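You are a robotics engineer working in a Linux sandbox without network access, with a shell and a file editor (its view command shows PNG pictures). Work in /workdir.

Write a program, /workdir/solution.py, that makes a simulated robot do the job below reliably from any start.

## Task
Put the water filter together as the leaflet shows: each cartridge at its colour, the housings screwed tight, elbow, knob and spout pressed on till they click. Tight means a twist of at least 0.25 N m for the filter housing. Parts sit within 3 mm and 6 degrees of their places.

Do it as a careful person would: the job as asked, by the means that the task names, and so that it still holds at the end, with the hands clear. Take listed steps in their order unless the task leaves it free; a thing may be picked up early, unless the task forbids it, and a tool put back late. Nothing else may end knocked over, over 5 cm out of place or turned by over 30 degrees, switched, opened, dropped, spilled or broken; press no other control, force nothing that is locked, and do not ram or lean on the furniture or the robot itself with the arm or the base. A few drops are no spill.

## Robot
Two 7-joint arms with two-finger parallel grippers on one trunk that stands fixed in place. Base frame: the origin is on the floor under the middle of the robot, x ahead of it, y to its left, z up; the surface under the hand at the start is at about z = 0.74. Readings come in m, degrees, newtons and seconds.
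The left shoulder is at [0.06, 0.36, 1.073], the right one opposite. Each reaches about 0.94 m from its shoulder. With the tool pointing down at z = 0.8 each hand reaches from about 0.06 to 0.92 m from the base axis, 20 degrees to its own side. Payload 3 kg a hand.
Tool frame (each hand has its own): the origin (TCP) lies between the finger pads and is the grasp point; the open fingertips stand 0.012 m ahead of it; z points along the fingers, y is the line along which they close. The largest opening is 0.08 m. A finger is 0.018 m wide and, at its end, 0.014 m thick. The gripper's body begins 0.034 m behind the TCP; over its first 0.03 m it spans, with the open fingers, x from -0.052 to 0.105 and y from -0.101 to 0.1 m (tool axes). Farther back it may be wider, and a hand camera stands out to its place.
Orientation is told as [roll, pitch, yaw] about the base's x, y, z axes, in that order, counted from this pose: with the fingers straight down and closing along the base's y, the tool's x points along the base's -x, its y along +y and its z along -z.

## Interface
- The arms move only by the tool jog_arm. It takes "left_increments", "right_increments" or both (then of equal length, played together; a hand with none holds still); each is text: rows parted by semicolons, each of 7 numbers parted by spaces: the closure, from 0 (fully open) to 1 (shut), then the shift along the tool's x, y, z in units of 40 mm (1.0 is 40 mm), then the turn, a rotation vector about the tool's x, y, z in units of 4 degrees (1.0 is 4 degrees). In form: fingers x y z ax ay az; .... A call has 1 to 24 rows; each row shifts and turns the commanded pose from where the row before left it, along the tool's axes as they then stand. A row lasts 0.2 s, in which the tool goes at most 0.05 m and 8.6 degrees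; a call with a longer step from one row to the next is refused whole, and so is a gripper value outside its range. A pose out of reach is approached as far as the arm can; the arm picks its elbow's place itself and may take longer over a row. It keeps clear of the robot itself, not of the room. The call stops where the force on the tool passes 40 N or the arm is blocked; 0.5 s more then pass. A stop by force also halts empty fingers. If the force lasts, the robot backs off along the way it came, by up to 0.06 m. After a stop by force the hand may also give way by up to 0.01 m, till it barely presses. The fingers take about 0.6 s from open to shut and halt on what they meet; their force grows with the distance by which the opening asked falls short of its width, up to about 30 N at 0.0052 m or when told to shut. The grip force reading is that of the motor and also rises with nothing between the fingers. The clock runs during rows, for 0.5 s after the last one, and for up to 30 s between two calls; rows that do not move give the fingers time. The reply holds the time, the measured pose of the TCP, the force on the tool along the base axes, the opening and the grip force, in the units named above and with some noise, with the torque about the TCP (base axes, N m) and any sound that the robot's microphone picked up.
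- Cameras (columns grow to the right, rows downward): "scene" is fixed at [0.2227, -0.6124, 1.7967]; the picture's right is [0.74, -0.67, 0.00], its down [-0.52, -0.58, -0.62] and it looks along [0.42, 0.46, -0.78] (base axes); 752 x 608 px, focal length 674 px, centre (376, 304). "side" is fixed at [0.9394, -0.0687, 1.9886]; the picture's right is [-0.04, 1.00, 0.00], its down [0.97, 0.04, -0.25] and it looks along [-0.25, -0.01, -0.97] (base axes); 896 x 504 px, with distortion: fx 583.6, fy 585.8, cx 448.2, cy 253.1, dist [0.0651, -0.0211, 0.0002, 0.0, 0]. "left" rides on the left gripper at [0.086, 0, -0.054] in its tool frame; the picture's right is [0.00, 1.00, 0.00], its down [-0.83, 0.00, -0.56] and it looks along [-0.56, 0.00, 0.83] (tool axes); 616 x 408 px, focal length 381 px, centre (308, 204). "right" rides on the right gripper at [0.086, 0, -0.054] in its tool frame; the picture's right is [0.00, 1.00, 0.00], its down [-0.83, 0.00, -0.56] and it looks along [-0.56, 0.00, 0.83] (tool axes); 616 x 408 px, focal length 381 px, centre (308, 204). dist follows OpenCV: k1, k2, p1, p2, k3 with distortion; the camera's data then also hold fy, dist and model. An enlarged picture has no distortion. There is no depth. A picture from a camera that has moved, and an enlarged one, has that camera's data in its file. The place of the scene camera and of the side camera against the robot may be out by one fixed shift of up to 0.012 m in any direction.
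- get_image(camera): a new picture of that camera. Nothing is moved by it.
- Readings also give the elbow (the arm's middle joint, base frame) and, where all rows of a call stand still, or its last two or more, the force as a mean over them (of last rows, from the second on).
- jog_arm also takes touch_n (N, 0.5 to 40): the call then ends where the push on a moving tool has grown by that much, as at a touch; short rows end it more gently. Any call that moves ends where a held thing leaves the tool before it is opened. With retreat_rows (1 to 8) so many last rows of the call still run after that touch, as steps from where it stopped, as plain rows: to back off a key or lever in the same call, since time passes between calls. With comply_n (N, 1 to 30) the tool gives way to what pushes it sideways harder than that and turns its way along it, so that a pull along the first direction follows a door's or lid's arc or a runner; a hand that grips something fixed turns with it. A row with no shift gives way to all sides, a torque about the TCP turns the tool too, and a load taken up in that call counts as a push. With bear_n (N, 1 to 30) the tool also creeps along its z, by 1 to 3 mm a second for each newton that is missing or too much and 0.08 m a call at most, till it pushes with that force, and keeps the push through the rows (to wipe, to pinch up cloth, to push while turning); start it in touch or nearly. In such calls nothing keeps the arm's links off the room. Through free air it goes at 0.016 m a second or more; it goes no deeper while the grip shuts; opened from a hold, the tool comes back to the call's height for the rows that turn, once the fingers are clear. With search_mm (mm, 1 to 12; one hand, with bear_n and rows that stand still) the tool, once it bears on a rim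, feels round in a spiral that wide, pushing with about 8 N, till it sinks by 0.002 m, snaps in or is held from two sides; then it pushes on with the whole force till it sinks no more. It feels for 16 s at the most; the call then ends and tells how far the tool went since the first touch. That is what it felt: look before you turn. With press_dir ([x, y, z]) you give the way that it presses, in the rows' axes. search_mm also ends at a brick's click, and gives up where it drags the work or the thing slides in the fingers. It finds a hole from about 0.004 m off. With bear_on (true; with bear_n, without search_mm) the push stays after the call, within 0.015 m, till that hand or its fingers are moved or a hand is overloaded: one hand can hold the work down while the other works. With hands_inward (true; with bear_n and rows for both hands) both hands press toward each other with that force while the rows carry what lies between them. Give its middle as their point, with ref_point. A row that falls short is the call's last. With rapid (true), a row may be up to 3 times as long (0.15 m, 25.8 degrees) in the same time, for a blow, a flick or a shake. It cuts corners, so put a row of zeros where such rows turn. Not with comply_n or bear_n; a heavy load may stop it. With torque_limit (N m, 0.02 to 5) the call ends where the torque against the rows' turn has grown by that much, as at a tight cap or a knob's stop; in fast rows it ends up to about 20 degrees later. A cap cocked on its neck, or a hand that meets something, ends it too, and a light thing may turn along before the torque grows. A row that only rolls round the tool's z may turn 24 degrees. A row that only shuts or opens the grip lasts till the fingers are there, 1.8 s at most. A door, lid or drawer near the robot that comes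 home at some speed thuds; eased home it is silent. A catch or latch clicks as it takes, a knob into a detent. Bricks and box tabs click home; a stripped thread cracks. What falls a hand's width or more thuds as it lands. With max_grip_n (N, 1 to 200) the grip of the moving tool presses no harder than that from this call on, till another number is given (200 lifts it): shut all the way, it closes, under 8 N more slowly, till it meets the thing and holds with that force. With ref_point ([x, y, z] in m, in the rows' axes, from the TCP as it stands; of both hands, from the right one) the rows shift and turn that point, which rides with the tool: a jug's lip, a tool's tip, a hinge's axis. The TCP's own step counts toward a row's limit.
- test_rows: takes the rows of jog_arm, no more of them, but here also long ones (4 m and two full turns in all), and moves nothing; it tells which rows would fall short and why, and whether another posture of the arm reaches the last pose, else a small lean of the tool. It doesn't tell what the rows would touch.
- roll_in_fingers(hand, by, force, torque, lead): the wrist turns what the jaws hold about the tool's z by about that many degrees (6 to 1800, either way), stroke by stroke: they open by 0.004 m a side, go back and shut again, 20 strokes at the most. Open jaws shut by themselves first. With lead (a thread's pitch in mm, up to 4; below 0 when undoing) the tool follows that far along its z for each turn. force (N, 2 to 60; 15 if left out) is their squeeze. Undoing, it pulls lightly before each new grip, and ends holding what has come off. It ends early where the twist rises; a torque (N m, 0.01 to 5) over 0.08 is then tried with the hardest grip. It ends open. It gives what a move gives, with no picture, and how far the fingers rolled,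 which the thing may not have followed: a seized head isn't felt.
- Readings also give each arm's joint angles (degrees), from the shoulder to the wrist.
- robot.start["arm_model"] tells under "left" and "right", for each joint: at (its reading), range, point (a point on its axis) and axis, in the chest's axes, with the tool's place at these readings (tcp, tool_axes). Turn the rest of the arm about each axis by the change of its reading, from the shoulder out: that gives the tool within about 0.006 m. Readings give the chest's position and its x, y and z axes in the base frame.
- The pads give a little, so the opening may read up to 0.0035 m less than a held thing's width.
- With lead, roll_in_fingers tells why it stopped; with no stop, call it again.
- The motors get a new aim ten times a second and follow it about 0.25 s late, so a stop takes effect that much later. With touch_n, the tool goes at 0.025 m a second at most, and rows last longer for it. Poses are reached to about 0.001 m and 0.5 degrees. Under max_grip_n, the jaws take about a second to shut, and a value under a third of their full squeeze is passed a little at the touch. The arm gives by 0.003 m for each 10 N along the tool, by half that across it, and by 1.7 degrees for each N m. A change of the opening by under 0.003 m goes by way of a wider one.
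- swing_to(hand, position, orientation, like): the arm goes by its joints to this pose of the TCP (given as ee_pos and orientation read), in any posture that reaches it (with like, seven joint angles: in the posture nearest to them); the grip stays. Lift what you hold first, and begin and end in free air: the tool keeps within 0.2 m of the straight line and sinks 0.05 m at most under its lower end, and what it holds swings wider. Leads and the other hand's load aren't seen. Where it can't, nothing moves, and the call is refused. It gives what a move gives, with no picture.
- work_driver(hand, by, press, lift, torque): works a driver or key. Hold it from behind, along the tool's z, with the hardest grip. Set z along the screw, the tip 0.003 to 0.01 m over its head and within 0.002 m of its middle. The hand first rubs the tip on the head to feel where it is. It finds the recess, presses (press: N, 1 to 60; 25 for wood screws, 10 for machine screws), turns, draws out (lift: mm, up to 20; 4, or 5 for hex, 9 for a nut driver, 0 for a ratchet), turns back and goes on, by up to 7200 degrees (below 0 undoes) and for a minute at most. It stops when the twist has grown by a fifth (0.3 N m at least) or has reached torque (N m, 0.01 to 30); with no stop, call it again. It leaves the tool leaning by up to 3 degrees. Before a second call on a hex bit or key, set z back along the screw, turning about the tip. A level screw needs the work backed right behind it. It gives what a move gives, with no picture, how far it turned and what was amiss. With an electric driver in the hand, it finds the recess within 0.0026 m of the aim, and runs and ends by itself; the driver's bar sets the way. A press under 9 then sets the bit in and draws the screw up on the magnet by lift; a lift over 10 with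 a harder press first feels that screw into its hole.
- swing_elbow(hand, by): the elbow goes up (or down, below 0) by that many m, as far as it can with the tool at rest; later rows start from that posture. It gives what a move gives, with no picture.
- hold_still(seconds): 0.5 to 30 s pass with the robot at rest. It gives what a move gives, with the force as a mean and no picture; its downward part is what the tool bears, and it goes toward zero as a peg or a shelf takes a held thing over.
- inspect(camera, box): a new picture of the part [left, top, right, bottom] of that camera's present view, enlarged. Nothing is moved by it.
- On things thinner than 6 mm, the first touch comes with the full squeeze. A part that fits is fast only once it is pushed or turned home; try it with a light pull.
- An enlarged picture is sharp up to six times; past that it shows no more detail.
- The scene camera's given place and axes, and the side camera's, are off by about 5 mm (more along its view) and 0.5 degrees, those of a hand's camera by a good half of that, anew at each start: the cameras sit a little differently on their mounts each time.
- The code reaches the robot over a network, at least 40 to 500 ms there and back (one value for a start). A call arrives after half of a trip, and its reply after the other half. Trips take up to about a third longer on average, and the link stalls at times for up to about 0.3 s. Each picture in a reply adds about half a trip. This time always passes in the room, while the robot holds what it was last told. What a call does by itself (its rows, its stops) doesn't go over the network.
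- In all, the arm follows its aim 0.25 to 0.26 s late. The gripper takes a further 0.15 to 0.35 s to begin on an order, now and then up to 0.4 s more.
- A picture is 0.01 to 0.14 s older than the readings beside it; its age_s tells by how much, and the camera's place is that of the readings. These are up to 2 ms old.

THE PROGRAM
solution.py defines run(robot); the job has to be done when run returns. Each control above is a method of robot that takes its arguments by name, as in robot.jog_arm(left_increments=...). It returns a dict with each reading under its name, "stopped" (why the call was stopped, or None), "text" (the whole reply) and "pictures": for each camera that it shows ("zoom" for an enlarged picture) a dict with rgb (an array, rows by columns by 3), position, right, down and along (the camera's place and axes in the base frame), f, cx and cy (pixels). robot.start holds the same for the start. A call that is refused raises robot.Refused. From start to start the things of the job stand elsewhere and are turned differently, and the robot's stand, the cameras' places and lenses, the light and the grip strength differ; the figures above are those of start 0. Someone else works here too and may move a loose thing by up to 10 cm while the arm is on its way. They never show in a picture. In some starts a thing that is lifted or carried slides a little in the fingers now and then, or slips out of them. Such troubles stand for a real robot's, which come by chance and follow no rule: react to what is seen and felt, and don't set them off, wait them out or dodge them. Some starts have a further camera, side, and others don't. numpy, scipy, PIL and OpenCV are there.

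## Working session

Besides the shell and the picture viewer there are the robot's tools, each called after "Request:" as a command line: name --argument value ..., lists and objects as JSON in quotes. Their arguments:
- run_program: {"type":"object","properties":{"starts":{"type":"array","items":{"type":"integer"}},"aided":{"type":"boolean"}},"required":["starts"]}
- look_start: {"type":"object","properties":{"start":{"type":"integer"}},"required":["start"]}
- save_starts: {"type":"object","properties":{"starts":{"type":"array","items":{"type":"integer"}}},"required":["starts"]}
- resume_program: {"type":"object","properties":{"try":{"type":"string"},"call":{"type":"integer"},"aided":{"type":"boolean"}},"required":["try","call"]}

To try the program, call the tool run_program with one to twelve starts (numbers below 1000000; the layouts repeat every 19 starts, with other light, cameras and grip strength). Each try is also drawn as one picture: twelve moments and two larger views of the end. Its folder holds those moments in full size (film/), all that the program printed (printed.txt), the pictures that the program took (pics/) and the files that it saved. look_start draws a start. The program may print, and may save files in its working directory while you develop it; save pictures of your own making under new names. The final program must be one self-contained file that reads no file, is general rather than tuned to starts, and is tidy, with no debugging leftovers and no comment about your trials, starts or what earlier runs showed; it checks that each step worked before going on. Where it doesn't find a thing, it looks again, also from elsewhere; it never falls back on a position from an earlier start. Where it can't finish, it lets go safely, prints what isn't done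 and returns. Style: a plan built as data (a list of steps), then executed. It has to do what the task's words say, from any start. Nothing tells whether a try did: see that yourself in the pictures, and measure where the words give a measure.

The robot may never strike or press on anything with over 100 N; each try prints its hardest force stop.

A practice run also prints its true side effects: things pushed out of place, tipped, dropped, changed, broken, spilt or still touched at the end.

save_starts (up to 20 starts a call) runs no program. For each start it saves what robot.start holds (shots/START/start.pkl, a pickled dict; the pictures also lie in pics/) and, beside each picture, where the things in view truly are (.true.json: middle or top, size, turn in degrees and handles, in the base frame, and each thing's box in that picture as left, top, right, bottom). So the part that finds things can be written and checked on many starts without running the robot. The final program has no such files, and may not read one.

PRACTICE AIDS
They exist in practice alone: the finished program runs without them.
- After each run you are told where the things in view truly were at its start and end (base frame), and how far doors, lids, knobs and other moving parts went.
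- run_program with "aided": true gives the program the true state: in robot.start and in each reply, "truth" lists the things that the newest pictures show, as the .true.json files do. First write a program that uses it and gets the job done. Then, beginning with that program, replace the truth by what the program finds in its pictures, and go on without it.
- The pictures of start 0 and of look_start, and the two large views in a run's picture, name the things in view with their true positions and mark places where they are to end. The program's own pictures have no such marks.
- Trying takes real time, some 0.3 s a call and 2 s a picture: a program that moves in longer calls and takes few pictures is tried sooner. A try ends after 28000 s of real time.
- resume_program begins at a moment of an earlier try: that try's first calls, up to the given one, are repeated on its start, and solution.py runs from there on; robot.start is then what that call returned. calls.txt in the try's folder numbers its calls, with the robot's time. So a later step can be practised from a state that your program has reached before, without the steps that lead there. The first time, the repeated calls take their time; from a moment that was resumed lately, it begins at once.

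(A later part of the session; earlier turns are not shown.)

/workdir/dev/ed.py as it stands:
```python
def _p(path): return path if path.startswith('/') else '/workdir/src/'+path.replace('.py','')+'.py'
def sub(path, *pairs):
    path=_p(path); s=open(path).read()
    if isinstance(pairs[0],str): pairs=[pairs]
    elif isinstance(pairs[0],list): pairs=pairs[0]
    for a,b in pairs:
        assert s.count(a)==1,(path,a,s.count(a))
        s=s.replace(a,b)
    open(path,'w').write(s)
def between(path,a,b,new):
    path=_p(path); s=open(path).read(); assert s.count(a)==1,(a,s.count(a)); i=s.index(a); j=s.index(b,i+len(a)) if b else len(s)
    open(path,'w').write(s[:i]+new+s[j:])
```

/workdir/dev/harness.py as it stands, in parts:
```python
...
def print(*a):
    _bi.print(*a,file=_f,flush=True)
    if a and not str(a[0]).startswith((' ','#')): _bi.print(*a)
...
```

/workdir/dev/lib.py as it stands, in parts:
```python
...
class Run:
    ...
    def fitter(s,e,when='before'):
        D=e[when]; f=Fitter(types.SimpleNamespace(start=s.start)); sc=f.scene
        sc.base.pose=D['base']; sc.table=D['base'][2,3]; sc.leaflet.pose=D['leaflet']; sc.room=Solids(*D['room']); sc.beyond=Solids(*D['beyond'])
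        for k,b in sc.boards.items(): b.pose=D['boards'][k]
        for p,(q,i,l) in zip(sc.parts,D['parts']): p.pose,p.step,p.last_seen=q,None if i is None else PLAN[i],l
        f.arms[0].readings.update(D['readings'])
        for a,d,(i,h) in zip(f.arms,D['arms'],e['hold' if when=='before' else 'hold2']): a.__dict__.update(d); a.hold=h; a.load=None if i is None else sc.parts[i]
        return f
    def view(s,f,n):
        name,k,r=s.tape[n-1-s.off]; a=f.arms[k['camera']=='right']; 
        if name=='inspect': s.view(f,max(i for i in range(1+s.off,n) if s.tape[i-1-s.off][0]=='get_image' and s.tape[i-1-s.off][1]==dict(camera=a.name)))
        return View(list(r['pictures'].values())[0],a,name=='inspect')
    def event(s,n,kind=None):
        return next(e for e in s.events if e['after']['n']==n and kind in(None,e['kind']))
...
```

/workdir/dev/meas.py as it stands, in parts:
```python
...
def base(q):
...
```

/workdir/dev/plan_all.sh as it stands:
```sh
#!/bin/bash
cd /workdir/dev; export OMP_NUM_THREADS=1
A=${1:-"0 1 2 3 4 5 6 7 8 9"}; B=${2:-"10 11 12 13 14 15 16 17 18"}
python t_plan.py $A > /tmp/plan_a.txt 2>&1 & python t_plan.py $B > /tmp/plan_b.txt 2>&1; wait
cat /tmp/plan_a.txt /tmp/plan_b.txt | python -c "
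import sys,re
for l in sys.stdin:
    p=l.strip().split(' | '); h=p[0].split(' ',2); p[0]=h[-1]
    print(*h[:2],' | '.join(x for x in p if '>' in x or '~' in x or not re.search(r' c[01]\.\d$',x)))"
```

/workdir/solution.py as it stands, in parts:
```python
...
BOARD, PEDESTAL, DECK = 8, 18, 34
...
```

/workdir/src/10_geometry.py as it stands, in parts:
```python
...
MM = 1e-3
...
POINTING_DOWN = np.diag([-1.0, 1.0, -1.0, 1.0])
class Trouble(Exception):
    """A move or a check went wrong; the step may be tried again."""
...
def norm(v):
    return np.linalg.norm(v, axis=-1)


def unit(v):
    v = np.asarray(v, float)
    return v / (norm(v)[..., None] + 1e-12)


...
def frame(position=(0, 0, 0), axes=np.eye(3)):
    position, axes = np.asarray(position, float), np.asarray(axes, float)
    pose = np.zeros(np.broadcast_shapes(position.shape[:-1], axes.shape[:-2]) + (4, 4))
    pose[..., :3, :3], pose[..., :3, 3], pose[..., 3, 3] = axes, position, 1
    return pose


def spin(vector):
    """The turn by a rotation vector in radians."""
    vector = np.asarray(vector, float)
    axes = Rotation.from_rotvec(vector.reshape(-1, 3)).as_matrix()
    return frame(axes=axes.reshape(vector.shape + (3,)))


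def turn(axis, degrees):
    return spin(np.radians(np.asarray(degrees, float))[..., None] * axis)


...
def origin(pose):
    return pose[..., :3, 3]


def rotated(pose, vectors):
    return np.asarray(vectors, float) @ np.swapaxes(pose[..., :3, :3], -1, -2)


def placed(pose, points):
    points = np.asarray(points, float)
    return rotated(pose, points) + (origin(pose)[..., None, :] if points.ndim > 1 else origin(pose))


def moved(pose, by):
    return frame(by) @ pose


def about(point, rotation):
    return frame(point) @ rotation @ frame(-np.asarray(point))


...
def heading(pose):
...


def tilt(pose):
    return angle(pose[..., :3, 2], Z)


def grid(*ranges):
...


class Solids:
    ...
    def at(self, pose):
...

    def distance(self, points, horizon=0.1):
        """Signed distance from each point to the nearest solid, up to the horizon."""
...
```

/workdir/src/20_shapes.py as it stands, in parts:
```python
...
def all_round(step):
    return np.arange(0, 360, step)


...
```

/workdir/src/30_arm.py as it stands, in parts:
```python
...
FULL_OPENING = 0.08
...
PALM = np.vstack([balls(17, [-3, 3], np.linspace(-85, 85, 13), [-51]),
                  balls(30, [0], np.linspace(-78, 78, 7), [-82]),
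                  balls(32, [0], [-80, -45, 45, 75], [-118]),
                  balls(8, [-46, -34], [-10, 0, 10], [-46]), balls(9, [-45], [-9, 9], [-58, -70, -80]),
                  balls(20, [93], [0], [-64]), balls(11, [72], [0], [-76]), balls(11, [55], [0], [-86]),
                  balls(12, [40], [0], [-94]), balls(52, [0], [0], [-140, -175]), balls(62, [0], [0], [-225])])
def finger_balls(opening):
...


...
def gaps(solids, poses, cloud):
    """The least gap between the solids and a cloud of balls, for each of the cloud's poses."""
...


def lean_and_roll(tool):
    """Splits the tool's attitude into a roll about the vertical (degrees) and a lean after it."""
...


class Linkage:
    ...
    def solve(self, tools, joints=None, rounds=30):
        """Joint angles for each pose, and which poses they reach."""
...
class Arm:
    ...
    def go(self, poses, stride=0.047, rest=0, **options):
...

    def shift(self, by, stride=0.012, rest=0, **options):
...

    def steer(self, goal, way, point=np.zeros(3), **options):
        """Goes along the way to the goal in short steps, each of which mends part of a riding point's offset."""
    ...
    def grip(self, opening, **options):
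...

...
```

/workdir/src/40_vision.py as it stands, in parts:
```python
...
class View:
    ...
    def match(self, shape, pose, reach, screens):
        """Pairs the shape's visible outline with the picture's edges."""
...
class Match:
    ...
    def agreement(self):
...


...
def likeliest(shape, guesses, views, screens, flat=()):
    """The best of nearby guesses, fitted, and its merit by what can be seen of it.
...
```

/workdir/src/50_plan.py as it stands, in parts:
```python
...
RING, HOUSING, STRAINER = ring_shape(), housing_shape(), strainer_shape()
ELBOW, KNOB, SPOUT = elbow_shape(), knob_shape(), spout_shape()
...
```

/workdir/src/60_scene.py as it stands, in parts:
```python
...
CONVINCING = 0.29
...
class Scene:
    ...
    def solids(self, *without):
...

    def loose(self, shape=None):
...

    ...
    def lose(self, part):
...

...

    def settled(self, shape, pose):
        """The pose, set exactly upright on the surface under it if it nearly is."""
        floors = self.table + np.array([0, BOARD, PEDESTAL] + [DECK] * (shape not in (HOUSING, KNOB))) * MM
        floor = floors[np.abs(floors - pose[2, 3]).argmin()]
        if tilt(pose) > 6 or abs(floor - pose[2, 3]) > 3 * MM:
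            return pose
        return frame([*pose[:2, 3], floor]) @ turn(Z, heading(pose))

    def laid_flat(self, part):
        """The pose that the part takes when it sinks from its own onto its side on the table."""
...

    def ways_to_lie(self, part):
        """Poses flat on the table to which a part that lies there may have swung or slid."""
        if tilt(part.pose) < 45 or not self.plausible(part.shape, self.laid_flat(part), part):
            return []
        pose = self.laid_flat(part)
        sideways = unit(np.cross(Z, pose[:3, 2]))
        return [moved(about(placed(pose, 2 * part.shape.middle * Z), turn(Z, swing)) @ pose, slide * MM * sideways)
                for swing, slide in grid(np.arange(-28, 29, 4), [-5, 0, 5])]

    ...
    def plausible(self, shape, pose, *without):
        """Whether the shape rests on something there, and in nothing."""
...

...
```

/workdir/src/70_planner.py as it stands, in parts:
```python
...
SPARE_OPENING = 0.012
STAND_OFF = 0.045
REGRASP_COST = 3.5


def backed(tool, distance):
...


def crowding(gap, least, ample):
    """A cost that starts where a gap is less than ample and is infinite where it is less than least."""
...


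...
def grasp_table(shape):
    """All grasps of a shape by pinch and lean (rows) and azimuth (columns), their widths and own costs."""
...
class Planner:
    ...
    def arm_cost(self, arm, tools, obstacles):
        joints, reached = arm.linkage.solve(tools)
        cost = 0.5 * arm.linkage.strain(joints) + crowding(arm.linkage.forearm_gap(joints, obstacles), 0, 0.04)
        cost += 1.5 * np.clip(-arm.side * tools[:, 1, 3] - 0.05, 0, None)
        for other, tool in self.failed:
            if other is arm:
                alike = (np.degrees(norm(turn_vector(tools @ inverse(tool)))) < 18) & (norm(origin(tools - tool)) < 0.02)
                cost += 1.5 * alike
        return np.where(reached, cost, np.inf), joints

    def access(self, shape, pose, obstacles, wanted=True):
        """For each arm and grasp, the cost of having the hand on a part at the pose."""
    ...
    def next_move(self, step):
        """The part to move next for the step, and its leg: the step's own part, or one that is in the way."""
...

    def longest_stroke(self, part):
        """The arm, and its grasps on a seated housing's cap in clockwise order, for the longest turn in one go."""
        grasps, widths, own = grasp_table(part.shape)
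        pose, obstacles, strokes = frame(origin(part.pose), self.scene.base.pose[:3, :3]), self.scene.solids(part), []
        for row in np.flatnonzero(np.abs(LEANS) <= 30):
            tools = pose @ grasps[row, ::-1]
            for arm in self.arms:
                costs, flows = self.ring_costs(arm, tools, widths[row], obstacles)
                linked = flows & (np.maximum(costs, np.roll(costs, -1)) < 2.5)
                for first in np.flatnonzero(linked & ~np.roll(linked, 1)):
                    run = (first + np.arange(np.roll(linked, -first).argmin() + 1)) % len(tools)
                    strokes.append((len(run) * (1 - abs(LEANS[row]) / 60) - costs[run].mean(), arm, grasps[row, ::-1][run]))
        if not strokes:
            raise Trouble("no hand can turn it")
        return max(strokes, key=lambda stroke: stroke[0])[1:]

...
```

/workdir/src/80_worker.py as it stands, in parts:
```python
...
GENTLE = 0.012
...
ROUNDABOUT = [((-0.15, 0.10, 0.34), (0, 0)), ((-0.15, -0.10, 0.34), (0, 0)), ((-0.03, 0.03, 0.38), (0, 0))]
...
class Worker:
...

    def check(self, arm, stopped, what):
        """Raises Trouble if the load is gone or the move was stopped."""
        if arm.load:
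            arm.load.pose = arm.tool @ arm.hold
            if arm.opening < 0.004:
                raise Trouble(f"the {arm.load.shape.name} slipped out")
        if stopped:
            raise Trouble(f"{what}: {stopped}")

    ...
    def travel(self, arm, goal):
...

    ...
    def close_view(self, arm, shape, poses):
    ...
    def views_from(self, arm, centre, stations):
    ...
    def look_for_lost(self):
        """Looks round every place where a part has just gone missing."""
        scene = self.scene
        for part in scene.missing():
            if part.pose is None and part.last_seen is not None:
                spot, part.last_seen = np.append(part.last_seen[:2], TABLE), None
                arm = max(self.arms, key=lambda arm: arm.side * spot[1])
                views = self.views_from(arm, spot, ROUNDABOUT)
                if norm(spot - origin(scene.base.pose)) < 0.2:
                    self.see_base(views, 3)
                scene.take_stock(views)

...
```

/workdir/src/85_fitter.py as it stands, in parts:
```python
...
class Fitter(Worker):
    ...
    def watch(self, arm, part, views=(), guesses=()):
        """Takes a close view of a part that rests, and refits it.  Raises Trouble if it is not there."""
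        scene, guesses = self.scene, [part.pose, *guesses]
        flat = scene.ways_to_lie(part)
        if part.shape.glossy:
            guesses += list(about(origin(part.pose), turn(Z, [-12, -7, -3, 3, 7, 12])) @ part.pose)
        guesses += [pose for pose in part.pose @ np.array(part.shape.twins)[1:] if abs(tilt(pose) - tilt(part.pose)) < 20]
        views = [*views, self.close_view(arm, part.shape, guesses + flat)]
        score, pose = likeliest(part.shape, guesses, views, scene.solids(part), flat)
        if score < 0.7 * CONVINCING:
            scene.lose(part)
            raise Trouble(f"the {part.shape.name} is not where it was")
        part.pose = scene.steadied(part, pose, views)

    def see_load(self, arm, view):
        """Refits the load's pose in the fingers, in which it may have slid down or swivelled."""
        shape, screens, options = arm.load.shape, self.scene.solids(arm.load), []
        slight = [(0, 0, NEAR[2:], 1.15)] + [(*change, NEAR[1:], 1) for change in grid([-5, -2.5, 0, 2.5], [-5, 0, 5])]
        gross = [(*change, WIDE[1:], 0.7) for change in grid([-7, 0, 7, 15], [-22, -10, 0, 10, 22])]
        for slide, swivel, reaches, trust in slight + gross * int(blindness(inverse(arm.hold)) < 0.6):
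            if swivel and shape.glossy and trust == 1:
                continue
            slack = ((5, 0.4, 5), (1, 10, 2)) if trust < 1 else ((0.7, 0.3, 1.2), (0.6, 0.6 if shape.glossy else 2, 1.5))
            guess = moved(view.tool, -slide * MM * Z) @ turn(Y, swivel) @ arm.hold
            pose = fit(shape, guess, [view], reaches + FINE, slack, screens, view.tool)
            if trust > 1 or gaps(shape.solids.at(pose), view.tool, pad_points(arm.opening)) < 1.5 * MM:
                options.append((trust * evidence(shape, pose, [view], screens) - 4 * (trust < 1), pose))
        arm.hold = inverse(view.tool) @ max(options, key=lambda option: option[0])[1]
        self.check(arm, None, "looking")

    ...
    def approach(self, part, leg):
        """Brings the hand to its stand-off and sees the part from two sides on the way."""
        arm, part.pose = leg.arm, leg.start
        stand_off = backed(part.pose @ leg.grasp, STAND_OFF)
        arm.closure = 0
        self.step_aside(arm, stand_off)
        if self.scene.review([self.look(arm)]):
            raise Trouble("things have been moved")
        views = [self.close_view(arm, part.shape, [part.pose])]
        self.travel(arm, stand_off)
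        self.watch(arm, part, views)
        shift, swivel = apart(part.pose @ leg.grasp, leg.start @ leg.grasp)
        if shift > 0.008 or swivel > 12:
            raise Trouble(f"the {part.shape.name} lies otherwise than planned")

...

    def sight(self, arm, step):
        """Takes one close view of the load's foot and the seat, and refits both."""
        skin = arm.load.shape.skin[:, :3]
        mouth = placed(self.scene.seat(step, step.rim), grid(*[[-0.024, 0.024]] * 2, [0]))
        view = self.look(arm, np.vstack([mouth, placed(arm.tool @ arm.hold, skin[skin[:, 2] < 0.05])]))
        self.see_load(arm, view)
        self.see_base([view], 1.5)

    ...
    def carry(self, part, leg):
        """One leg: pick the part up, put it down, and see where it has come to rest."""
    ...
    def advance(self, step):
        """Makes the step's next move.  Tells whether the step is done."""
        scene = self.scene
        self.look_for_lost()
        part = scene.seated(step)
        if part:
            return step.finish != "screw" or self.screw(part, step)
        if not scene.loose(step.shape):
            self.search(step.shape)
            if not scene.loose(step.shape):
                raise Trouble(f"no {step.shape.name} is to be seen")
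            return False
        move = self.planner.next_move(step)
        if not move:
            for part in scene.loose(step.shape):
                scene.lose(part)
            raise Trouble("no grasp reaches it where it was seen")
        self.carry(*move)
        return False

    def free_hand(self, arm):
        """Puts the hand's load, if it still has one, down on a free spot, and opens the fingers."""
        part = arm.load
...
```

```bash
cd /workdir/dev; export OMP_NUM_THREADS=1; python - <<'EOF'
from ed import *
sub('70_planner','''        joints, reached = arm.linkage.solve(tools)
        cost = 0.5''','''        """What it costs the arm to be at the poses, to back off from them, and to keep off the other, parked, hand."""
        joints, reached = arm.linkage.solve(tools)
        reached &= arm.linkage.solve(backed(tools, STAND_OFF), joints, rounds=8)[1]
        cost = 0.5''')
sub('70_planner','''        for other, tool in self.failed:''','''        parked = next(origin(other.home) for other in self.arms if other is not arm)
        hand = placed(tools, np.outer([0, -0.12, -0.24], Z))
        cost += crowding(norm((hand - parked)[..., :2]).min(1), 0.27, 0.33)
        for other, tool in self.failed:''')
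between('60_scene','''    def settled(self, shape, pose):''','''        floor = floors[''','''    def floors(self, shape):
        """The heights of the surfaces on which the shape may stand."""
        return self.table + np.array([0, BOARD, PEDESTAL] + [DECK] * (shape not in (HOUSING, KNOB))) * MM

    def settled(self, shape, pose):
        """The pose, set exactly upright on the surface under it if it nearly is."""
        floors = self.floors(shape)
''')
between('60_scene','''    def ways_to_lie(self, part):''','''        pose = self.laid_flat(part)''','''    def ways_to_rest(self, part):
        """Poses near the part's own in which it stands straight, or lies flat on the table, swung or slid a little."""
        if tilt(part.pose) < 45:
            standing = [frame([*part.pose[:2, 3], floor]) @ turn(Z, heading(part.pose)) for floor in self.floors(part.shape)]
            return [moved(pose, slide * MM) for pose in standing for slide in grid([-4, 0, 4], [-4, 0, 4], [0])
                    if abs(pose[2, 3] - part.pose[2, 3]) < 0.012 and self.plausible(part.shape, pose, part)]
        if not self.plausible(part.shape, self.laid_flat(part), part):
            return []
''')
between('85_fitter','''        scene, guesses = self.scene, [part.pose, *guesses]
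        flat''','''            scene.lose(part)''','''        scene, shape, screens = self.scene, part.shape, self.scene.solids(part)
        flat = [] if len(guesses) else scene.ways_to_rest(part)
        guesses = [*guesses, *(pose for pose in part.pose @ np.array(shape.twins) if abs(tilt(pose) - tilt(part.pose)) < 20)]
        if shape.glossy:
            guesses += list(about(origin(part.pose), turn(Z, [-12, -7, -3, 3, 7, 12])) @ part.pose)
        views = [*views, self.close_view(arm, shape, guesses + flat)]
        score, pose = likeliest(shape, guesses, views, screens, flat)
        newest = views[-1].match(shape, pose, 0.8 * MM, screens)
        if score < 0.7 * CONVINCING or newest and newest.shown.sum() > 12 and newest.agreement.mean() < 0.15:
''')
sub('85_fitter','''        if shift > 0.008 or swivel > 12:
''','''        gap = gaps(self.scene.solids(part), part.pose @ leg.grasp, finger_balls(leg.width + SPARE_OPENING))
        if shift > 0.008 or swivel > 12 or gap < -1.5 * MM:
''')
sub('70_planner','''    def longest_stroke(self, part):''','''    def pushes(self, part, way, obstacles):
        """For a level push of the part: the cost, the arm, and the pose of its shut fingers behind the part."""
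        skin = placed(part.pose, part.shape.skin[:, :3]) - part.middle
        rear = (skin @ way)[np.abs(skin @ np.cross(Z, way)) < 0.016].min()
        outward = unit(np.cross(part.middle, Z))
        attitudes = (turn(outward, [0, 20, 40])[:, None] @ turn(Z, all_round(15)) @ POINTING_DOWN).reshape(-1, 4, 4)
        fingers = finger_balls(0)
        centres = rotated(attitudes, fingers[:, :3])
        front = np.where(centres[..., 2] < 0.02, centres @ way + fingers[:, 3], -1).max(1)
        bottom = (centres[..., 2] - fingers[:, 3]).min(1)
        for height in skin[:, 2].min() + np.array([3, 11][:1 + (np.ptp(skin[:, 2]) > 0.02)]) * MM:
            tools = moved(attitudes, part.middle + np.outer(rear - front - 4 * MM, way) + np.outer(height - bottom, Z))
            course = [moved(tools, share * PUSH * way + rise * Z) for share in (0, 0.5, 1) for rise in (0, 0.04, 0.08)]
            room = np.max([crowding(gaps(obstacles, poses, fingers), MM, 6 * MM)
                           + crowding(gaps(obstacles, poses, PALM), 6 * MM, 20 * MM) for poses in course], 0)
            for arm in self.arms if np.isfinite(room).any() else ():
                costs = room + np.maximum(*(self.arm_cost(arm, course[i], obstacles)[0] for i in (0, 6)))
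                yield costs.min(), arm, tools[costs.argmin()]

    def best_push(self, part):
        """The arm, its pose and the way for pushing a part that no grasp reaches to where one does, if there are such."""
        obstacles, own, options = self.scene.solids(part), grasp_table(part.shape)[2], []
        skin = placed(part.pose, part.shape.skin[:, :3]) + 3 * MM * Z
        for way in rotated(turn(Z, all_round(15)), X):
            squeeze = -obstacles.distance(skin + np.linspace(0, PUSH, 7)[:, None, None] * way).min(1)
            cost, arm, tool = min(self.pushes(part, way, obstacles), key=lambda push: push[0], default=(np.inf, 0, 0))
            if np.isfinite(cost) and squeeze.max() < max(squeeze[0], 0) + 4 * MM:
                later = self.access(part.shape, moved(part.pose, (PUSH - 0.008) * way), obstacles, np.isfinite(own)) + own
                options.append((cost + min(later.min(), 6) + max(squeeze.max(), 0) / MM, arm, tool, way))
        return min(options, key=lambda option: option[0])[1:] if options else None

    def longest_stroke(self, part):''')
sub('70_planner','REGRASP_COST = 3.5\n','REGRASP_COST = 3.5\nPUSH = 0.065\n')
sub('85_fitter','''        move = self.planner.next_move(step)
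        if not move:
            for part in scene.loose(step.shape):
                scene.lose(part)
            raise Trouble("no grasp reaches it where it was seen")
        self.carry(*move)
        return False
''','''        move = self.planner.next_move(step)
        if not move:
            self.examine(scene.loose(step.shape)[0])
            move = self.planner.next_move(step)
        if move:
            self.carry(*move)
        else:
            self.push_free(scene.loose(step.shape)[0])
        return False
''')
sub('85_fitter','''    def see_load(self, arm, view):''','''    def examine(self, part):
        """Refits a part from close views taken round it."""
        arm = self.nearest_arm(part.middle)
        views = [self.close_view(arm, part.shape, [part.pose])
                 for station in ROUNDABOUT if self.views_from(arm, part.middle, [station])]
        self.watch(arm, part, views[:-1])

    def see_load(self, arm, view):''')
sub('85_fitter','''    def sight(self, arm, step):''','''    def push_free(self, part):
        """With shut fingers, pushes a part that no grasp reaches gently along the table.  It has to be found anew."""
        push = self.planner.best_push(part)
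        try:
            if not push:
                raise Trouble(f"no hand gets at the {part.shape.name}")
            arm, tool, way = push
            arm.grip(0)
            self.travel(arm, moved(tool, 0.05 * Z))
            self.planner.failed.append((arm, tool))
            self.check(arm, arm.go(moved(tool, 0.01 * Z), touch_n=5) or arm.steer(tool, Z, touch_n=5), "getting behind it")
            arm.shift(PUSH * way, touch_n=8)
            arm.go([moved(arm.tool, -4 * MM * way + rise * Z) for rise in (0, 0.05)], GENTLE)
            arm.grip(FULL_OPENING)
        finally:
            self.scene.lose(part)

    def sight(self, arm, step):''')
sub('80_worker','''                arm = max(self.arms, key=lambda arm: arm.side * spot[1])
                views = self.views_from(arm, spot, ROUNDABOUT)''','''                views = self.views_from(self.nearest_arm(spot), spot, ROUNDABOUT)''')
sub('80_worker','''    def check(self, arm, stopped, what):''','''    def nearest_arm(self, point):
        return max(self.arms, key=lambda arm: arm.side * point[1])

    def check(self, arm, stopped, what):''')
EOF
python - <<'EOF'
from t_why5 import *
R=Run('022_start8'); e=R.event(592,'watch'); f=R.fitter(e); p=f.scene.parts[e['part']]; v=R.view(f,592); v0=R.view(f,589); f.look=lambda *a:v; f.watch(v.arm,p,[v0])
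pl=f.planner; ob=f.scene.solids(p); skin=placed(p.pose,p.shape.skin[:,:3])+.003*Z
for b in all_round(15):
    way=rotated(turn(Z,b),X); sq=-ob.distance(skin+np.linspace(0,PUSH,7)[:,None,None]*way).min(1)
    print(b,sq*1e3,[round(x[0],1) for x in pl.pushes(p,way,ob)])
t0=time.time(); a,t,w=pl.best_push(p); print(a.name,origin(t)*1e3,180-tilt(t),lean_and_roll(t)[1],w*100,time.time()-t0)
EOF
```

```text
0 [-1.5 -1.5 -1.4 -1.4  0.9  7.6 10.9] [np.float64(1.0), np.float64(0.8), np.float64(0.3), np.float64(0.2)]
15 [-1.5  1.3  4.2  7.   9.9 12.8 14.6] [np.float64(0.4), np.float64(0.4)]
30 [-1.5  3.9  9.4 14.6 14.6 14.6 14.6] [np.float64(0.6), np.float64(0.6)]
45 [-1.5  6.2 13.9 14.6 14.6 14.6 15. ] []
60 [-1.5  7.9 14.6 14.6 14.6 15.  15.7] []
75 [-1.5  8.9 14.6 14.6 15.  15.  16.9] []
90 [-1.5  9.3 14.6 14.6 15.  15.7 16.9] []
105 [-1.5  8.9 14.6 14.6 15.  15.  16.9] []
120 [-1.5  7.8 14.6 14.6 14.6 15.  15.7] [np.float64(1.1), np.float64(1.3)]
135 [-1.5  6.1 13.7 13.8  7.5 13.3 12.9] [np.float64(1.1), np.float64(0.7)]
150 [-1.5  3.8  9.2  9.8  3.9  3.9  2.6] [np.float64(1.3), np.float64(0.7)]
165 [-1.5  1.2  4.   5.5  0.2 -4.1 -4.1] []
180 [-1.5 -1.6 -1.7 -1.7 -2.3 -2.3 -2.3] []
195 [-1.5 -2.2 -0.7  2.1  3.3  3.3  3.3] []
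210 [-1.5 -0.8  3.3  3.3  3.8  3.8  3.8] []
225 [-1.5  1.4  3.3  3.8  3.8  3.8  3.8] []
240 [-1.5  3.1  3.8  3.8  3.8  3.8  3.8] []
255 [-1.5  3.3  3.8  3.8  3.8  3.8  3.7] []
270 [-1.5  3.3  3.8  3.8  3.8  3.7  3.7] []
285 [-1.5  3.3  3.8  3.8  3.8  3.7  3.7] []
300 [-1.5  3.1  3.8  3.8  3.8  3.7  3.7] []
315 [-1.5  1.4  3.3  3.8  3.8  3.7  3.7] []
330 [-1.5 -0.8  3.3  3.3  3.7  3.7  3.7] []
345 [-1.5 -2.2 -0.6  2.2  3.3  7.5 10.4] [np.float64(1.1), np.float64(1.1), np.float64(0.2), np.float64(0.2)]Traceback (most recent call last):
  File "<stdin>", line 7, in <module>
TypeError: cannot unpack non-iterable NoneType object
```

```bash
cd /workdir/dev; export OMP_NUM_THREADS=1; cat > t_push.py <<'EOF'
from t_why5 import *
R=Run('022_start8'); e=R.event(592,'watch'); f=R.fitter(e); part=p=f.scene.parts[e['part']]; v=R.view(f,592); v0=R.view(f,589); f.look=lambda *a:v; f.watch(v.arm,p,[v0])
pl=f.planner; obstacles=ob=f.scene.solids(p)
EOF
python - <<'EOF'
from t_push import *
way=-X; print(part.middle*1e3,origin(f.scene.base.pose)*1e3,origin(f.scene.boards[-1].pose)*1e3)
skin = placed(part.pose, part.shape.skin[:, :3]) - part.middle
rear = (skin @ way)[np.abs(skin @ np.cross(Z, way)) < 0.016].min(); print(rear, skin.min(0)*1e3,skin.max(0)*1e3)
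outward = unit(np.cross(part.middle, Z))
attitudes = (turn(outward, [0, 20, 40])[:, None] @ turn(Z, all_round(15)) @ POINTING_DOWN).reshape(-1, 4, 4)
fingers = finger_balls(0); centres = rotated(attitudes, fingers[:, :3])
front = np.where(centres[..., 2] < 0.02, centres @ way + fingers[:, 3], -1).max(1); bottom = (centres[..., 2] - fingers[:, 3]).min(1)
for height in skin[:, 2].min() + np.array([3, 11]) * MM:
    tools = moved(attitudes, part.middle + np.outer(rear - front - 4 * MM, way) + np.outer(height - bottom, Z))
    course = [moved(tools, share * PUSH * way + rise * Z) for share in (0, 0.5, 1) for rise in (0, 0.04, 0.08)]
    F=np.array([gaps(ob,c,fingers) for c in course]).min(0); P=np.array([gaps(ob,c,PALM) for c in course]).min(0)
    for i in np.argsort(-np.minimum(F,P-.005))[:5]: print(i//24,i%24*15,origin(tools[i])*1e3,round(F[i]*1e3,1),round(P[i]*1e3,1))
EOF
```

```text
[635.1 -37.3 753.6] [667.4 128.7 740.7] [ 667.  -177.2  739.5]
-0.02806700971910614 [-30.9 -18.7 -12.5] [28.1 29.6 16.6]
0 90 [689.1 -37.3 756.1] -4.5 -0.3
0 105 [689.4 -37.3 756.1] -2.8 -0.6
0 75 [689.4 -37.3 756.1] -5.6 -1.3
1 105 [700.4 -37.3 759.8] -10.2 -0.2
0 60 [688.7 -37.3 756.1] -5.0 -6.2
0 105 [689.4 -37.3 764.1] -0.7 -0.3
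0 90 [689.1 -37.3 764.1] 0.0 -0.4
0 75 [689.4 -37.3 764.1] 0.4 -1.2
1 105 [700.4 -37.3 767.8] -6.9 0.2
1 60 [699.4 -37.3 767.8] -7.6 -2.4
```

```bash
cd /workdir/dev; export OMP_NUM_THREADS=1; python - <<'EOF'
from ed import *
between('70_planner','''    def pushes(self, part, way, obstacles):''','''    def longest_stroke(self, part):''','''    def push_along(self, part, way, obstacles):
        """For a level push of the part: the cost, the arm, and the pose of its shut fingers behind the part."""
        skin, across = placed(part.pose, part.shape.skin[:, :3]) - part.middle, np.cross(Z, way)
        leans = spin(np.radians(grid([-20, 0, 20], [-40, -20, 0, 20], [0])))
        attitudes = (leans[:, None] @ turn(Z, all_round(15)) @ POINTING_DOWN).reshape(-1, 4, 4)
        fingers, tools = finger_balls(0), []
        centres = rotated(attitudes, fingers[:, :3])
        front = np.where(fingers[:, 2] > -0.01, centres @ way + fingers[:, 3], -1).max(1)
        bottom = (centres[..., 2] - fingers[:, 3]).min(1)
        for aside, share in grid([-0.007, 0, 0.007], [0.15, 0.4]):
            rear = (skin @ way)[np.abs(skin @ across - aside) < 0.01].min(initial=0) - 3 * MM
            height = skin[:, 2].min() + share * min(np.ptp(skin[:, 2]), 0.03)
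            behind = aside * across + np.outer(rear - front, way) + np.outer(height - bottom, Z)
            tools += list(moved(attitudes, part.middle + behind))
        tools, room = np.array(tools), np.zeros(len(tools))
        for share, rise in grid([0, 0.5, 1], [0, 0.04, 0.08]):
            poses = moved(tools, share * PUSH * way + rise * Z)
            room = np.maximum(room, crowding(gaps(obstacles, poses, fingers), 0.5 * MM, 6 * MM)
                              + crowding(gaps(obstacles, poses, PALM), 6 * MM, 20 * MM))
            tools, room = tools[np.isfinite(room)], room[np.isfinite(room)]
            if not len(tools):
                return np.inf, None, None
        costs = np.array([room + (tilt(tools) - 180) ** 2 / 40 ** 2 + self.arm_cost(arm, tools, obstacles)[0]
                          + self.arm_cost(arm, moved(tools, PUSH * way), obstacles)[0] for arm in self.arms])
        arm, tool = np.unravel_index(costs.argmin(), costs.shape)
        return costs.min(), self.arms[arm], tools[tool]

    def best_push(self, part):
        """The arm, its pose and the way for pushing a part that no grasp reaches to where one does, if there are such."""
        obstacles, own, options = self.scene.solids(part), grasp_table(part.shape)[2], []
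        skin = placed(part.pose, part.shape.skin[:, :3]) + 3 * MM * Z
        for way in rotated(turn(Z, all_round(15)), X):
            squeeze = np.maximum(-obstacles.distance(skin + np.linspace(0, PUSH, 7)[:, None, None] * way).min(1), 0)
            if squeeze.max() < squeeze[0] + 3 * MM:
                cost, arm, tool = self.push_along(part, way, obstacles)
                if np.isfinite(cost):
                    later = self.access(part.shape, moved(part.pose, (PUSH - 0.008) * way), obstacles, np.isfinite(own)) + own
                    options.append((cost + min(later.min(), 6) + squeeze.max() / MM, arm, tool, way))
        return min(options, key=lambda option: option[0])[1:] if options else None

''')
EOF
python - <<'EOF'
from t_push import *
t0=time.time(); a,t,w=pl.best_push(p); print(a.name,origin(t)*1e3,180-tilt(t),t[:3,2]*100,lean_and_roll(t)[1],w*100,time.time()-t0,gaps(ob,t,finger_balls(0)),gaps(ob,t,PALM),gaps(ELBOW.solids.at(p.pose),t,finger_balls(0)))
EOF
./plan_all.sh
```

```text
left [681.6 -44.3 767.8] 20.000000000314856 [  0.   34.2 -94. ] -59.999999999999986 [-100.    0.    0.] 0.35955190658569336 0.005608529344201088 0.021814014315605163 0.0049031940549612045
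0 27s hou:r p0 a30 t60 r-149/110 c4.0 | spo>lie:r p18 a-37 t25 r-166/-14 c18.3 | spo>seat:r p0 a-75 t19 r45/-90 c8.7 | spo~90:r p5 a0 t0 r-0/90 c0.8
1 41s whi>stand:l p0 a45 t23 r-85/140 c4.4 | hou>stand:r p1 a-90 t0 r100/70 c6.4 | hou>stand:r p1 a-75 t25 r-6/60 c6.7 | spo>lie:r p19 a20 t18 r78/166 c17.1 | spo>seat:r p0 a-75 t19 r45/-90 c8.7 | spo~90:r p5 a0 t0 r0/90 c0.8
2 25s str:r p0 a20 t20 r130/20 c2.2 | spo>lie:r p19 a20 t21 r87/166 c17.7 | spo>seat:r p0 a-75 t19 r45/-90 c9.1 | spo~90:r p5 a0 t0 r0/90 c0.8
3 25s blu>stand:l p1 a-75 t15 r-83/-60 c5.4 | hou>stand:r p1 a-90 t20 r130/150 c7.1 | spo>seat:r p0 a-75 t20 r-173/-90 c7.9 | spo~110:r p5 a0 t0 r-20/90 c0.8
4 25s hou>stand:r p1 a-90 t1 r84/90 c6.8 | hou>lie:r p3 a-75 t17 r-54/134 c8.5 | hou:r p0 a30 t60 r135/-180 c3.2 | spo>seat:r p0 a-75 t19 r-76/-90 c8.7 | spo~70:r p5 a0 t0 r20/90 c0.7
5 26s spo>lie:r p3 a-90 t11 r23/-0 c18.1 | spo>seat:r p0 a-75 t19 r-0/-90 c8.8 | spo~90:l p4 a0 t0 r-180/-90 c0.8
6 28s hou>stand:r p1 a-90 t10 r102/60 c6.3 | spo>lie:r p2 a75 t20 r-97/135 c15.2 | spo>seat:r p0 a-75 t19 r-45/-90 c8.6 | spo~90:r p5 a0 t0 r0/90 c0.8
7 34s bla>stand:l p1 a-75 t15 r-103/-60 c5.4 | elb>lie:r p1 a90 t7 r91/135 c5.9 | hou>lie:r p3 a-75 t17 r-36/134 c8.6 | hou:r p0 a30 t60 r135/150 c3.3 | str>stand:l p0 a0 t0 r160/180 c6.9 | elb:l p1 a-75 t16 r-46/-170 c5.4 | spo>lie:r p2 a90 t3 r179/135 c14.9 | spo>seat:r p0 a-75 t19 r-45/-90 c8.7 | spo~90:r p5 a0 t0 r-0/90 c0.8
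8 31s whi>stand:l p3 a-75 t21 r-85/-15 c8.8 | elb>lie:l p1 a90 t13 r51/180 c18.9 | elb>seat:l p1 a-75 t16 r1/80 c10.7 | elb:l p0 a30 t30 r20/-70 c2.0
9 26s hou>stand:r p0 a60 t31 r-105/-160 c5.6 | hou>stand:r p1 a-75 t25 r-2/-30 c6.7 | str>stand:r p0 a0 t0 r10/140 c4.8 | kno:r p0 a20 t20 r30/-0 c2.1
10 34s whi>stand:l p1 a-75 t15 r4/30 c5.8 | bla>stand:l p1 a-75 t15 r-95/-50 c5.5 | hou>stand:r p1 a-75 t25 r127/60 c5.7 | elb:l p0 a10 t10 r37/-60 c2.3 | spo>lie:r p19 a20 t6 r21/166 c16.6 | spo>seat:r p0 a-75 t19 r45/-90 c8.8 | spo~90:r p5 a0 t0 r0/90 c0.8
11 24s str>stand:r p0 a-20 t20 r-170/30 c1.8 | spo>lie:r p0 a90 t9 r-12/180 c15.7 | spo>seat:r p0 a-75 t19 r0/-90 c8.5 | spo~90:r p5 a0 t0 r0/90 c0.8
12 20s hou>stand:r p1 a-75 t15 r11/40 c6.3 | spo>seat:r p0 a-75 t18 r6/-90 c8.0 | spo~90:r p5 a0 t0 r-0/90 c0.8
13 24s str>stand:l p0 a10 t10 r150/150 c2.3 | hou>stand:r p1 a-75 t25 r8/-10 c6.8 | hou>lie:r p3 a-75 t14 r-73/180 c9.3 | hou:l p0 a30 t60 r-180/-150 c3.9 | elb:l p0 a10 t10 r62/-60 c4.1 | spo>seat:r p0 a-75 t19 r120/-90 c8.2 | spo~90:r p5 a0 t0 r0/90 c0.8
14 35s bla>stand:l p0 a60 t31 r1/140 c5.3 | hou>lie:r p3 a-75 t17 r-24/134 c8.6 | hou:r p0 a30 t60 r135/160 c3.2 | elb>lie:r p1 a90 t4 r76/180 c16.7 | elb>seat:l p1 a-75 t16 r1/80 c10.2 | elb~-90:r p0 a20 t20 r20/-70 c2.1 | spo>seat:r p0 a-75 t20 r-170/-90 c8.0 | spo~90:r p5 a0 t0 r0/90 c0.8
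15 15s bla>stand:l p0 a-75 t15 r-174/-30 c5.2 | hou>stand:r p1 a-90 t10 r88/150 c7.0 | spout:MISSING
16 30s hou>stand:r p1 a-90 t0 r79/80 c6.4 | kno:r p0 a20 t20 r175/0 c2.0 | spo>lie:r p11 a-20 t9 r8/89 c17.4 | spo>seat:r p0 a-75 t19 r-0/-90 c8.6 | spo~90:r p5 a0 t0 r0/90 c0.8
17 24s hou>stand:r p0 a75 t18 r-77/160 c7.7 | str>stand:r p0 a-45 t45 r-150/40 c7.1 | spo>seat:r p0 a-75 t19 r174/-90 c8.1 | spo~90:l p4 a0 t0 r-180/-90 c0.8
18 37s bla:l p0 a30 t34 r-69/-120 c2.1 | hou>lie:r p3 a-75 t18 r-73/179 c9.4 | hou:l p0 a30 t60 r-180/10 c4.1 | elb>lie:r p1 a90 t4 r111/180 c12.9 | elb:r p1 a-75 t16 r-1/-170 c6.3 | spo>lie:r p0 a60 t29 r-180/135 c14.9 | spo>seat:r p0 a-75 t19 r-45/-90 c8.6 | spo~90:l p4 a0 t0 r180/-90 c0.8
```

```bash
cd /workdir && cat build.sh && cat dev/harness.py && wc -l src/*.py && ls runs | tail -20
```

```text
#!/bin/bash
# build.sh [RESUME] [STEPS]
cd /workdir; cat src/*.py > solution.py
if [ "$1" != final ]; then echo "RESUME=${1:-None}; STEPS=${2:-None}" >> solution.py; cat dev/harness.py >> solution.py; fi
python -c "import ast;ast.parse(open('/workdir/solution.py').read())"

# ================= DEV HARNESS =================
import time as _t, pickle as _pk, traceback as _tb, os as _os, builtins as _bi
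_f=open('log.txt','a')
def print(*a):
    _bi.print(*a,file=_f,flush=True)
    if a and not str(a[0]).startswith((' ','#')): _bi.print(*a)
np.set_printoptions(precision=1,suppress=True,linewidth=200)
NAMES={'housing':'filter housing','blue cartridge':'mineral cartridge','black cartridge':'carbon cartridge','white cartridge':'sediment cartridge','ring':'sealing ring','knob':'tap knob','elbow':'inlet elbow','strainer':'thimble strainer','spout':'swivel spout','base':'water filter base'}
LIMIT=3300; TROUBLES=9; PROBE=0
class Proxy:
    def __init__(s,r): s.r=r; s.start=r.start; s.Refused=r.Refused; s.n=0; s.truth=r.start.get('truth'); s.tape=[]; s.t0=_t.time(); s.npic=0; s.troubles=0
    def __getattr__(s,name):
        f=getattr(s.r,name)
        def call(**k):
            if _t.time()-s.t0>LIMIT or s.troubles>TROUBLES: raise RuntimeError('harness limit')
            s.n+=1
            try: r=f(**k)
            except s.r.Refused as e:
                print('  ',s.n,name,'REFUSED',e,k); s.n-=1; raise
            if r.get('truth') is not None: s.truth=r['truth']
            s.tape.append((name,k,r))
            h=k.get('hand') or k.get('camera') or ('left' if 'left_increments' in k else 'right' if 'right_increments' in k else s.h); s.h=h
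            if name in('get_image','inspect'): s.npic+=1; print('  ',s.n,name,h,k.get('box',''),'pic',s.npic); return r
            rows=k.get(h+'_increments'); o={a:b for a,b in k.items() if 'increments' not in a and a not in('hand','position','orientation','like')}
            extra=[l for l in r['text'].split('\n') if not l.startswith(('left_','right_','chest','time','stops so','left joints','right joints','truth'))]
            print('  ',s.n,f"t{r['time']:.0f}",name[:5],h[0],(rows.count(';')+1,rows[:4]) if rows else '',o or '',np.array(r[h+'_ee_pos'])*1e3,r[h+'_orientation'],'F',r.get(h+'_mean force',r[h+'_wrist_force']),'M',r[h+'_moment'],'w',r[h+'_grip_width'],[e.replace('the force on the tool changed by as much as was asked','TOUCH')[:110] for e in extra] or '')
            return r
        return call
def _err(P,th):
    if not P.truth or th.pose is None: return ''
    T=[t for t in P.truth if t['name']==NAMES[th.shape.name]]
    if not T: return 'notruth'
    t=min(T,key=lambda t:norm(th.middle-t['centre'])); return f"err {(th.middle-t['centre'])*1e3} tilt {tilt(th.pose):.1f}/{t.get('tilt')} hd {heading(th.pose):.0f}/{t.get('yaw')}"
def _wrap(cls,name,after=None,before=None):
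    f=getattr(cls,name)
    def g(self,*a,**k):
        if before: before(self,*a,**k)
        r=f(self,*a,**k)
        if after: after(self,r,*a,**k)
        return r
    setattr(cls,name,g)
def _sup(self,th,views,**k): return f"sup {support(th.shape,th.pose,views,self.scene.solids(th),**k):.2f}"
_wrap(Fitter,'watch',lambda s,r,arm,part,*a,**k:print('# watch',part.shape.name,origin(part.pose)*1e3,_err(s.robot,part)))
def _b(s,arm,view): s._h=arm.hold
def _a(s,r,arm,view):
    p=view.tool@arm.hold; q=view.tool@s._h
    print('# load',arm.load.shape.name,'dtool',(origin(arm.hold)-origin(s._h))*1e3,np.degrees(turn_vector(arm.hold@inverse(s._h))),f'sup {support(arm.load.shape,p,[view],s.scene.solids(arm.load),whole=False):.2f}',_err(s.robot,arm.load))
_wrap(Fitter,'see_load',_a,_b)
def _b(s,*a): s._p=s.scene.base.pose
_wrap(Fitter,'see_base',lambda s,r,views,*a:print('# base',r,(origin(s.scene.base.pose)-origin(s._p))*1e3,f'{heading(s.scene.base.pose):.2f}',_sup(s,s.scene.base,views,whole=False),_err(s.robot,s.scene.base)),_b)
def _leg(s,part,leg):
    G,W,O=grasp_table(part.shape); r,c=np.argwhere(np.abs(G-leg.grasp).max((2,3))<1e-9)[0]
    pk=leg.start@leg.grasp; pt=leg.site.pose@turn(Z,leg.facing)@leg.grasp
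    print(f"# LEG {part.shape.name} {part.middle*1e3} tilt {tilt(part.pose):.0f} -> {'home' if leg.site.final and leg.site.step else 'seat' if leg.site.step else origin(leg.site.pose)*1e3} {leg.arm.name} p{r//len(LEANS)} a{LEANS[r%len(LEANS)]} t{180-tilt(pk):.0f} r{lean_and_roll(pk)[1]:.0f}/{lean_and_roll(pt)[1]:.0f} c{leg.cost:.1f} f{leg.facing:.0f} sw{leg.sweep}")
_wrap(Fitter,'carry',lambda s,r,part,leg:print('# carried',part.shape.name,leg.site.step and (np.array(s.scene.misfit(part,leg.site.step)),s.scene.on_seat(part,leg.site.step))),_leg)
_wrap(Fitter,'get_ready',lambda s,r:[print('# found',p.shape.name,None if p.pose is None else p.middle*1e3) for p in s.scene.parts]+[print('# lens',origin(a.lens)*1e3,np.degrees(turn_vector(a.lens)),origin(a.mount)*1e3) for a in s.arms])
def _state(s):
    sc=s.scene; ix=lambda st:None if st is None else PLAN.index(st)
    return dict(base=sc.base.pose,leaflet=sc.leaflet.pose,boards={k:b.pose for k,b in sc.boards.items()},parts=[(p.pose,ix(p.step),p.last_seen) for p in sc.parts],fast=[p.fast for p in sc.parts],room=(sc.room.rods,sc.room.boxes),beyond=(sc.beyond.rods,sc.beyond.boxes),
                arms=[dict(closure=a.closure,mount=a.mount,lens=a.lens) for a in s.arms],readings={k:v for k,v in s.arms[0].readings.items() if k!='pictures'},n=s.robot.n)
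def _ck(s,step):
    i=PLAN.index(step); print(f'# STEP {i} {step.name} at call {s.robot.n} real {_t.time()-s.robot.t0:.0f}s cpu {_t.process_time():.0f}s')
    if 'start0' not in dir(s): s.start0=1; _pk.dump({k:v for k,v in s.robot.start.items()},open('start.pkl','wb'))
    _pk.dump(_state(s),open(f'state{i}.pkl','wb'))

def _att(s,name,action):
    try: return action()
    except (Trouble,s.robot.Refused) as t:
        s.robot.troubles+=1; print(f"{name[:12]}..{name[-12:]}: {str(t).replace('the force on the tool changed by as much as was asked','TOUCH').split(';')[0][:100]}")
Fitter.attempt=_att
EVENTS=[]
def _events(name):
    f=getattr(Fitter,name)
    def g(s,*a,**k):
        ix=lambda p:None if p is None else s.scene.parts.index(p)
        e=dict(kind=name,before=_state(s),hold=[(ix(x.load),x.hold) for x in s.arms],part=next((ix(x) for x in a if isinstance(x,Thing)),None)); EVENTS.append(e)
        try: return f(s,*a,**k)
        finally: e.update(after=_state(s),hold2=[(ix(x.load),x.hold) for x in s.arms],truth=s.robot.truth)
    setattr(Fitter,name,g)
for _n in('watch','see_load','see_base','look_back','look_for_lost'): _events(_n)
_run=run
def run(robot):
    P=Proxy(robot)
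    if RESUME:
        D=_pk.load(open(f'/workdir/runs/{RESUME[0]}/state{RESUME[1]}.pkl','rb')); S=_pk.load(open(f'/workdir/runs/{RESUME[0]}/start.pkl','rb'))
        P.start=dict(S,**D['readings']); P.n=D['n']
        def ready(s):
            sc=s.scene; sc.base.pose=D['base']; sc.table=D['base'][2,3]; sc.leaflet.pose=D['leaflet']; sc.room=Solids(*D['room']); sc.beyond=Solids(*D['beyond'])
            for k,b in sc.boards.items(): b.pose=D['boards'][k]
            for p,(q,i,l) in zip(sc.parts,D['parts']): p.pose,p.step,p.last_seen=q,None if i is None else PLAN[i],l
            for a,d in zip(s.arms,D['arms']): a.__dict__.update(d); a.linkage=Linkage(S['arm_model'][a.name],np.array(S['chest position']))
            return True
        Fitter.get_ready=ready
    if PROBE:
        a=Arm(P,'right',dict(P.start))
        for lean,x0 in (45,.925),(0,.84):
            T=[frame([x0+.003*i,-.36,.75])@turn(Y,-lean)@POINTING_DOWN for i in range(14)]
            print('# probe',lean,robot.test_rows(**a.rows(T))['text'][:900])
    per=Fitter.persist
    def persist(s,name,action,tries):
        step=next((x for x in PLAN if x.name==name),None)
        if step:
            if (RESUME and PLAN.index(step)<RESUME[1]) or (STEPS and PLAN.index(step) not in STEPS): return True
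            if STEPS and PLAN.index(step)>8 and 8 not in STEPS and not hasattr(s,'ghost'):
                s.ghost=1
                for i,x in enumerate(PLAN):
                    if i in (6,7,8,10,11) and i not in STEPS: s.scene.room+=x.shape.solids.at(s.scene.seat(x,x.home,x.facing or 0))
            _ck(s,step)
        return per(s,name,action,tries)
    Fitter.persist=persist
    try: _run(P)
    except Exception: print('CRASH',_tb.format_exc()[-(500 if 'harness limit' not in _tb.format_exc() else 28):])
    print(f'# END real {_t.time()-P.t0:.0f}s cpu {_t.process_time():.0f}s pics {P.npic}')
    _pk.dump((P.start,P.tape),open('tape.pkl','wb')); _pk.dump((P.n-len(P.tape),EVENTS),open('events.pkl','wb'))
   207 src/10_geometry.py
   283 src/20_shapes.py
   215 src/30_arm.py
   307 src/40_vision.py
    42 src/50_plan.py
   214 src/60_scene.py
   362 src/70_planner.py
   174 src/80_worker.py
   352 src/85_fitter.py
  2156 total
020_start16
020_start18
020_start2
020_start3
020_start4
020_start5
020_start7
020_start8
021_start1
021_start10
021_start16
021_start2
021_start5
021_start8
022_start0
022_start13
022_start14
022_start15
022_start3
022_start8
```

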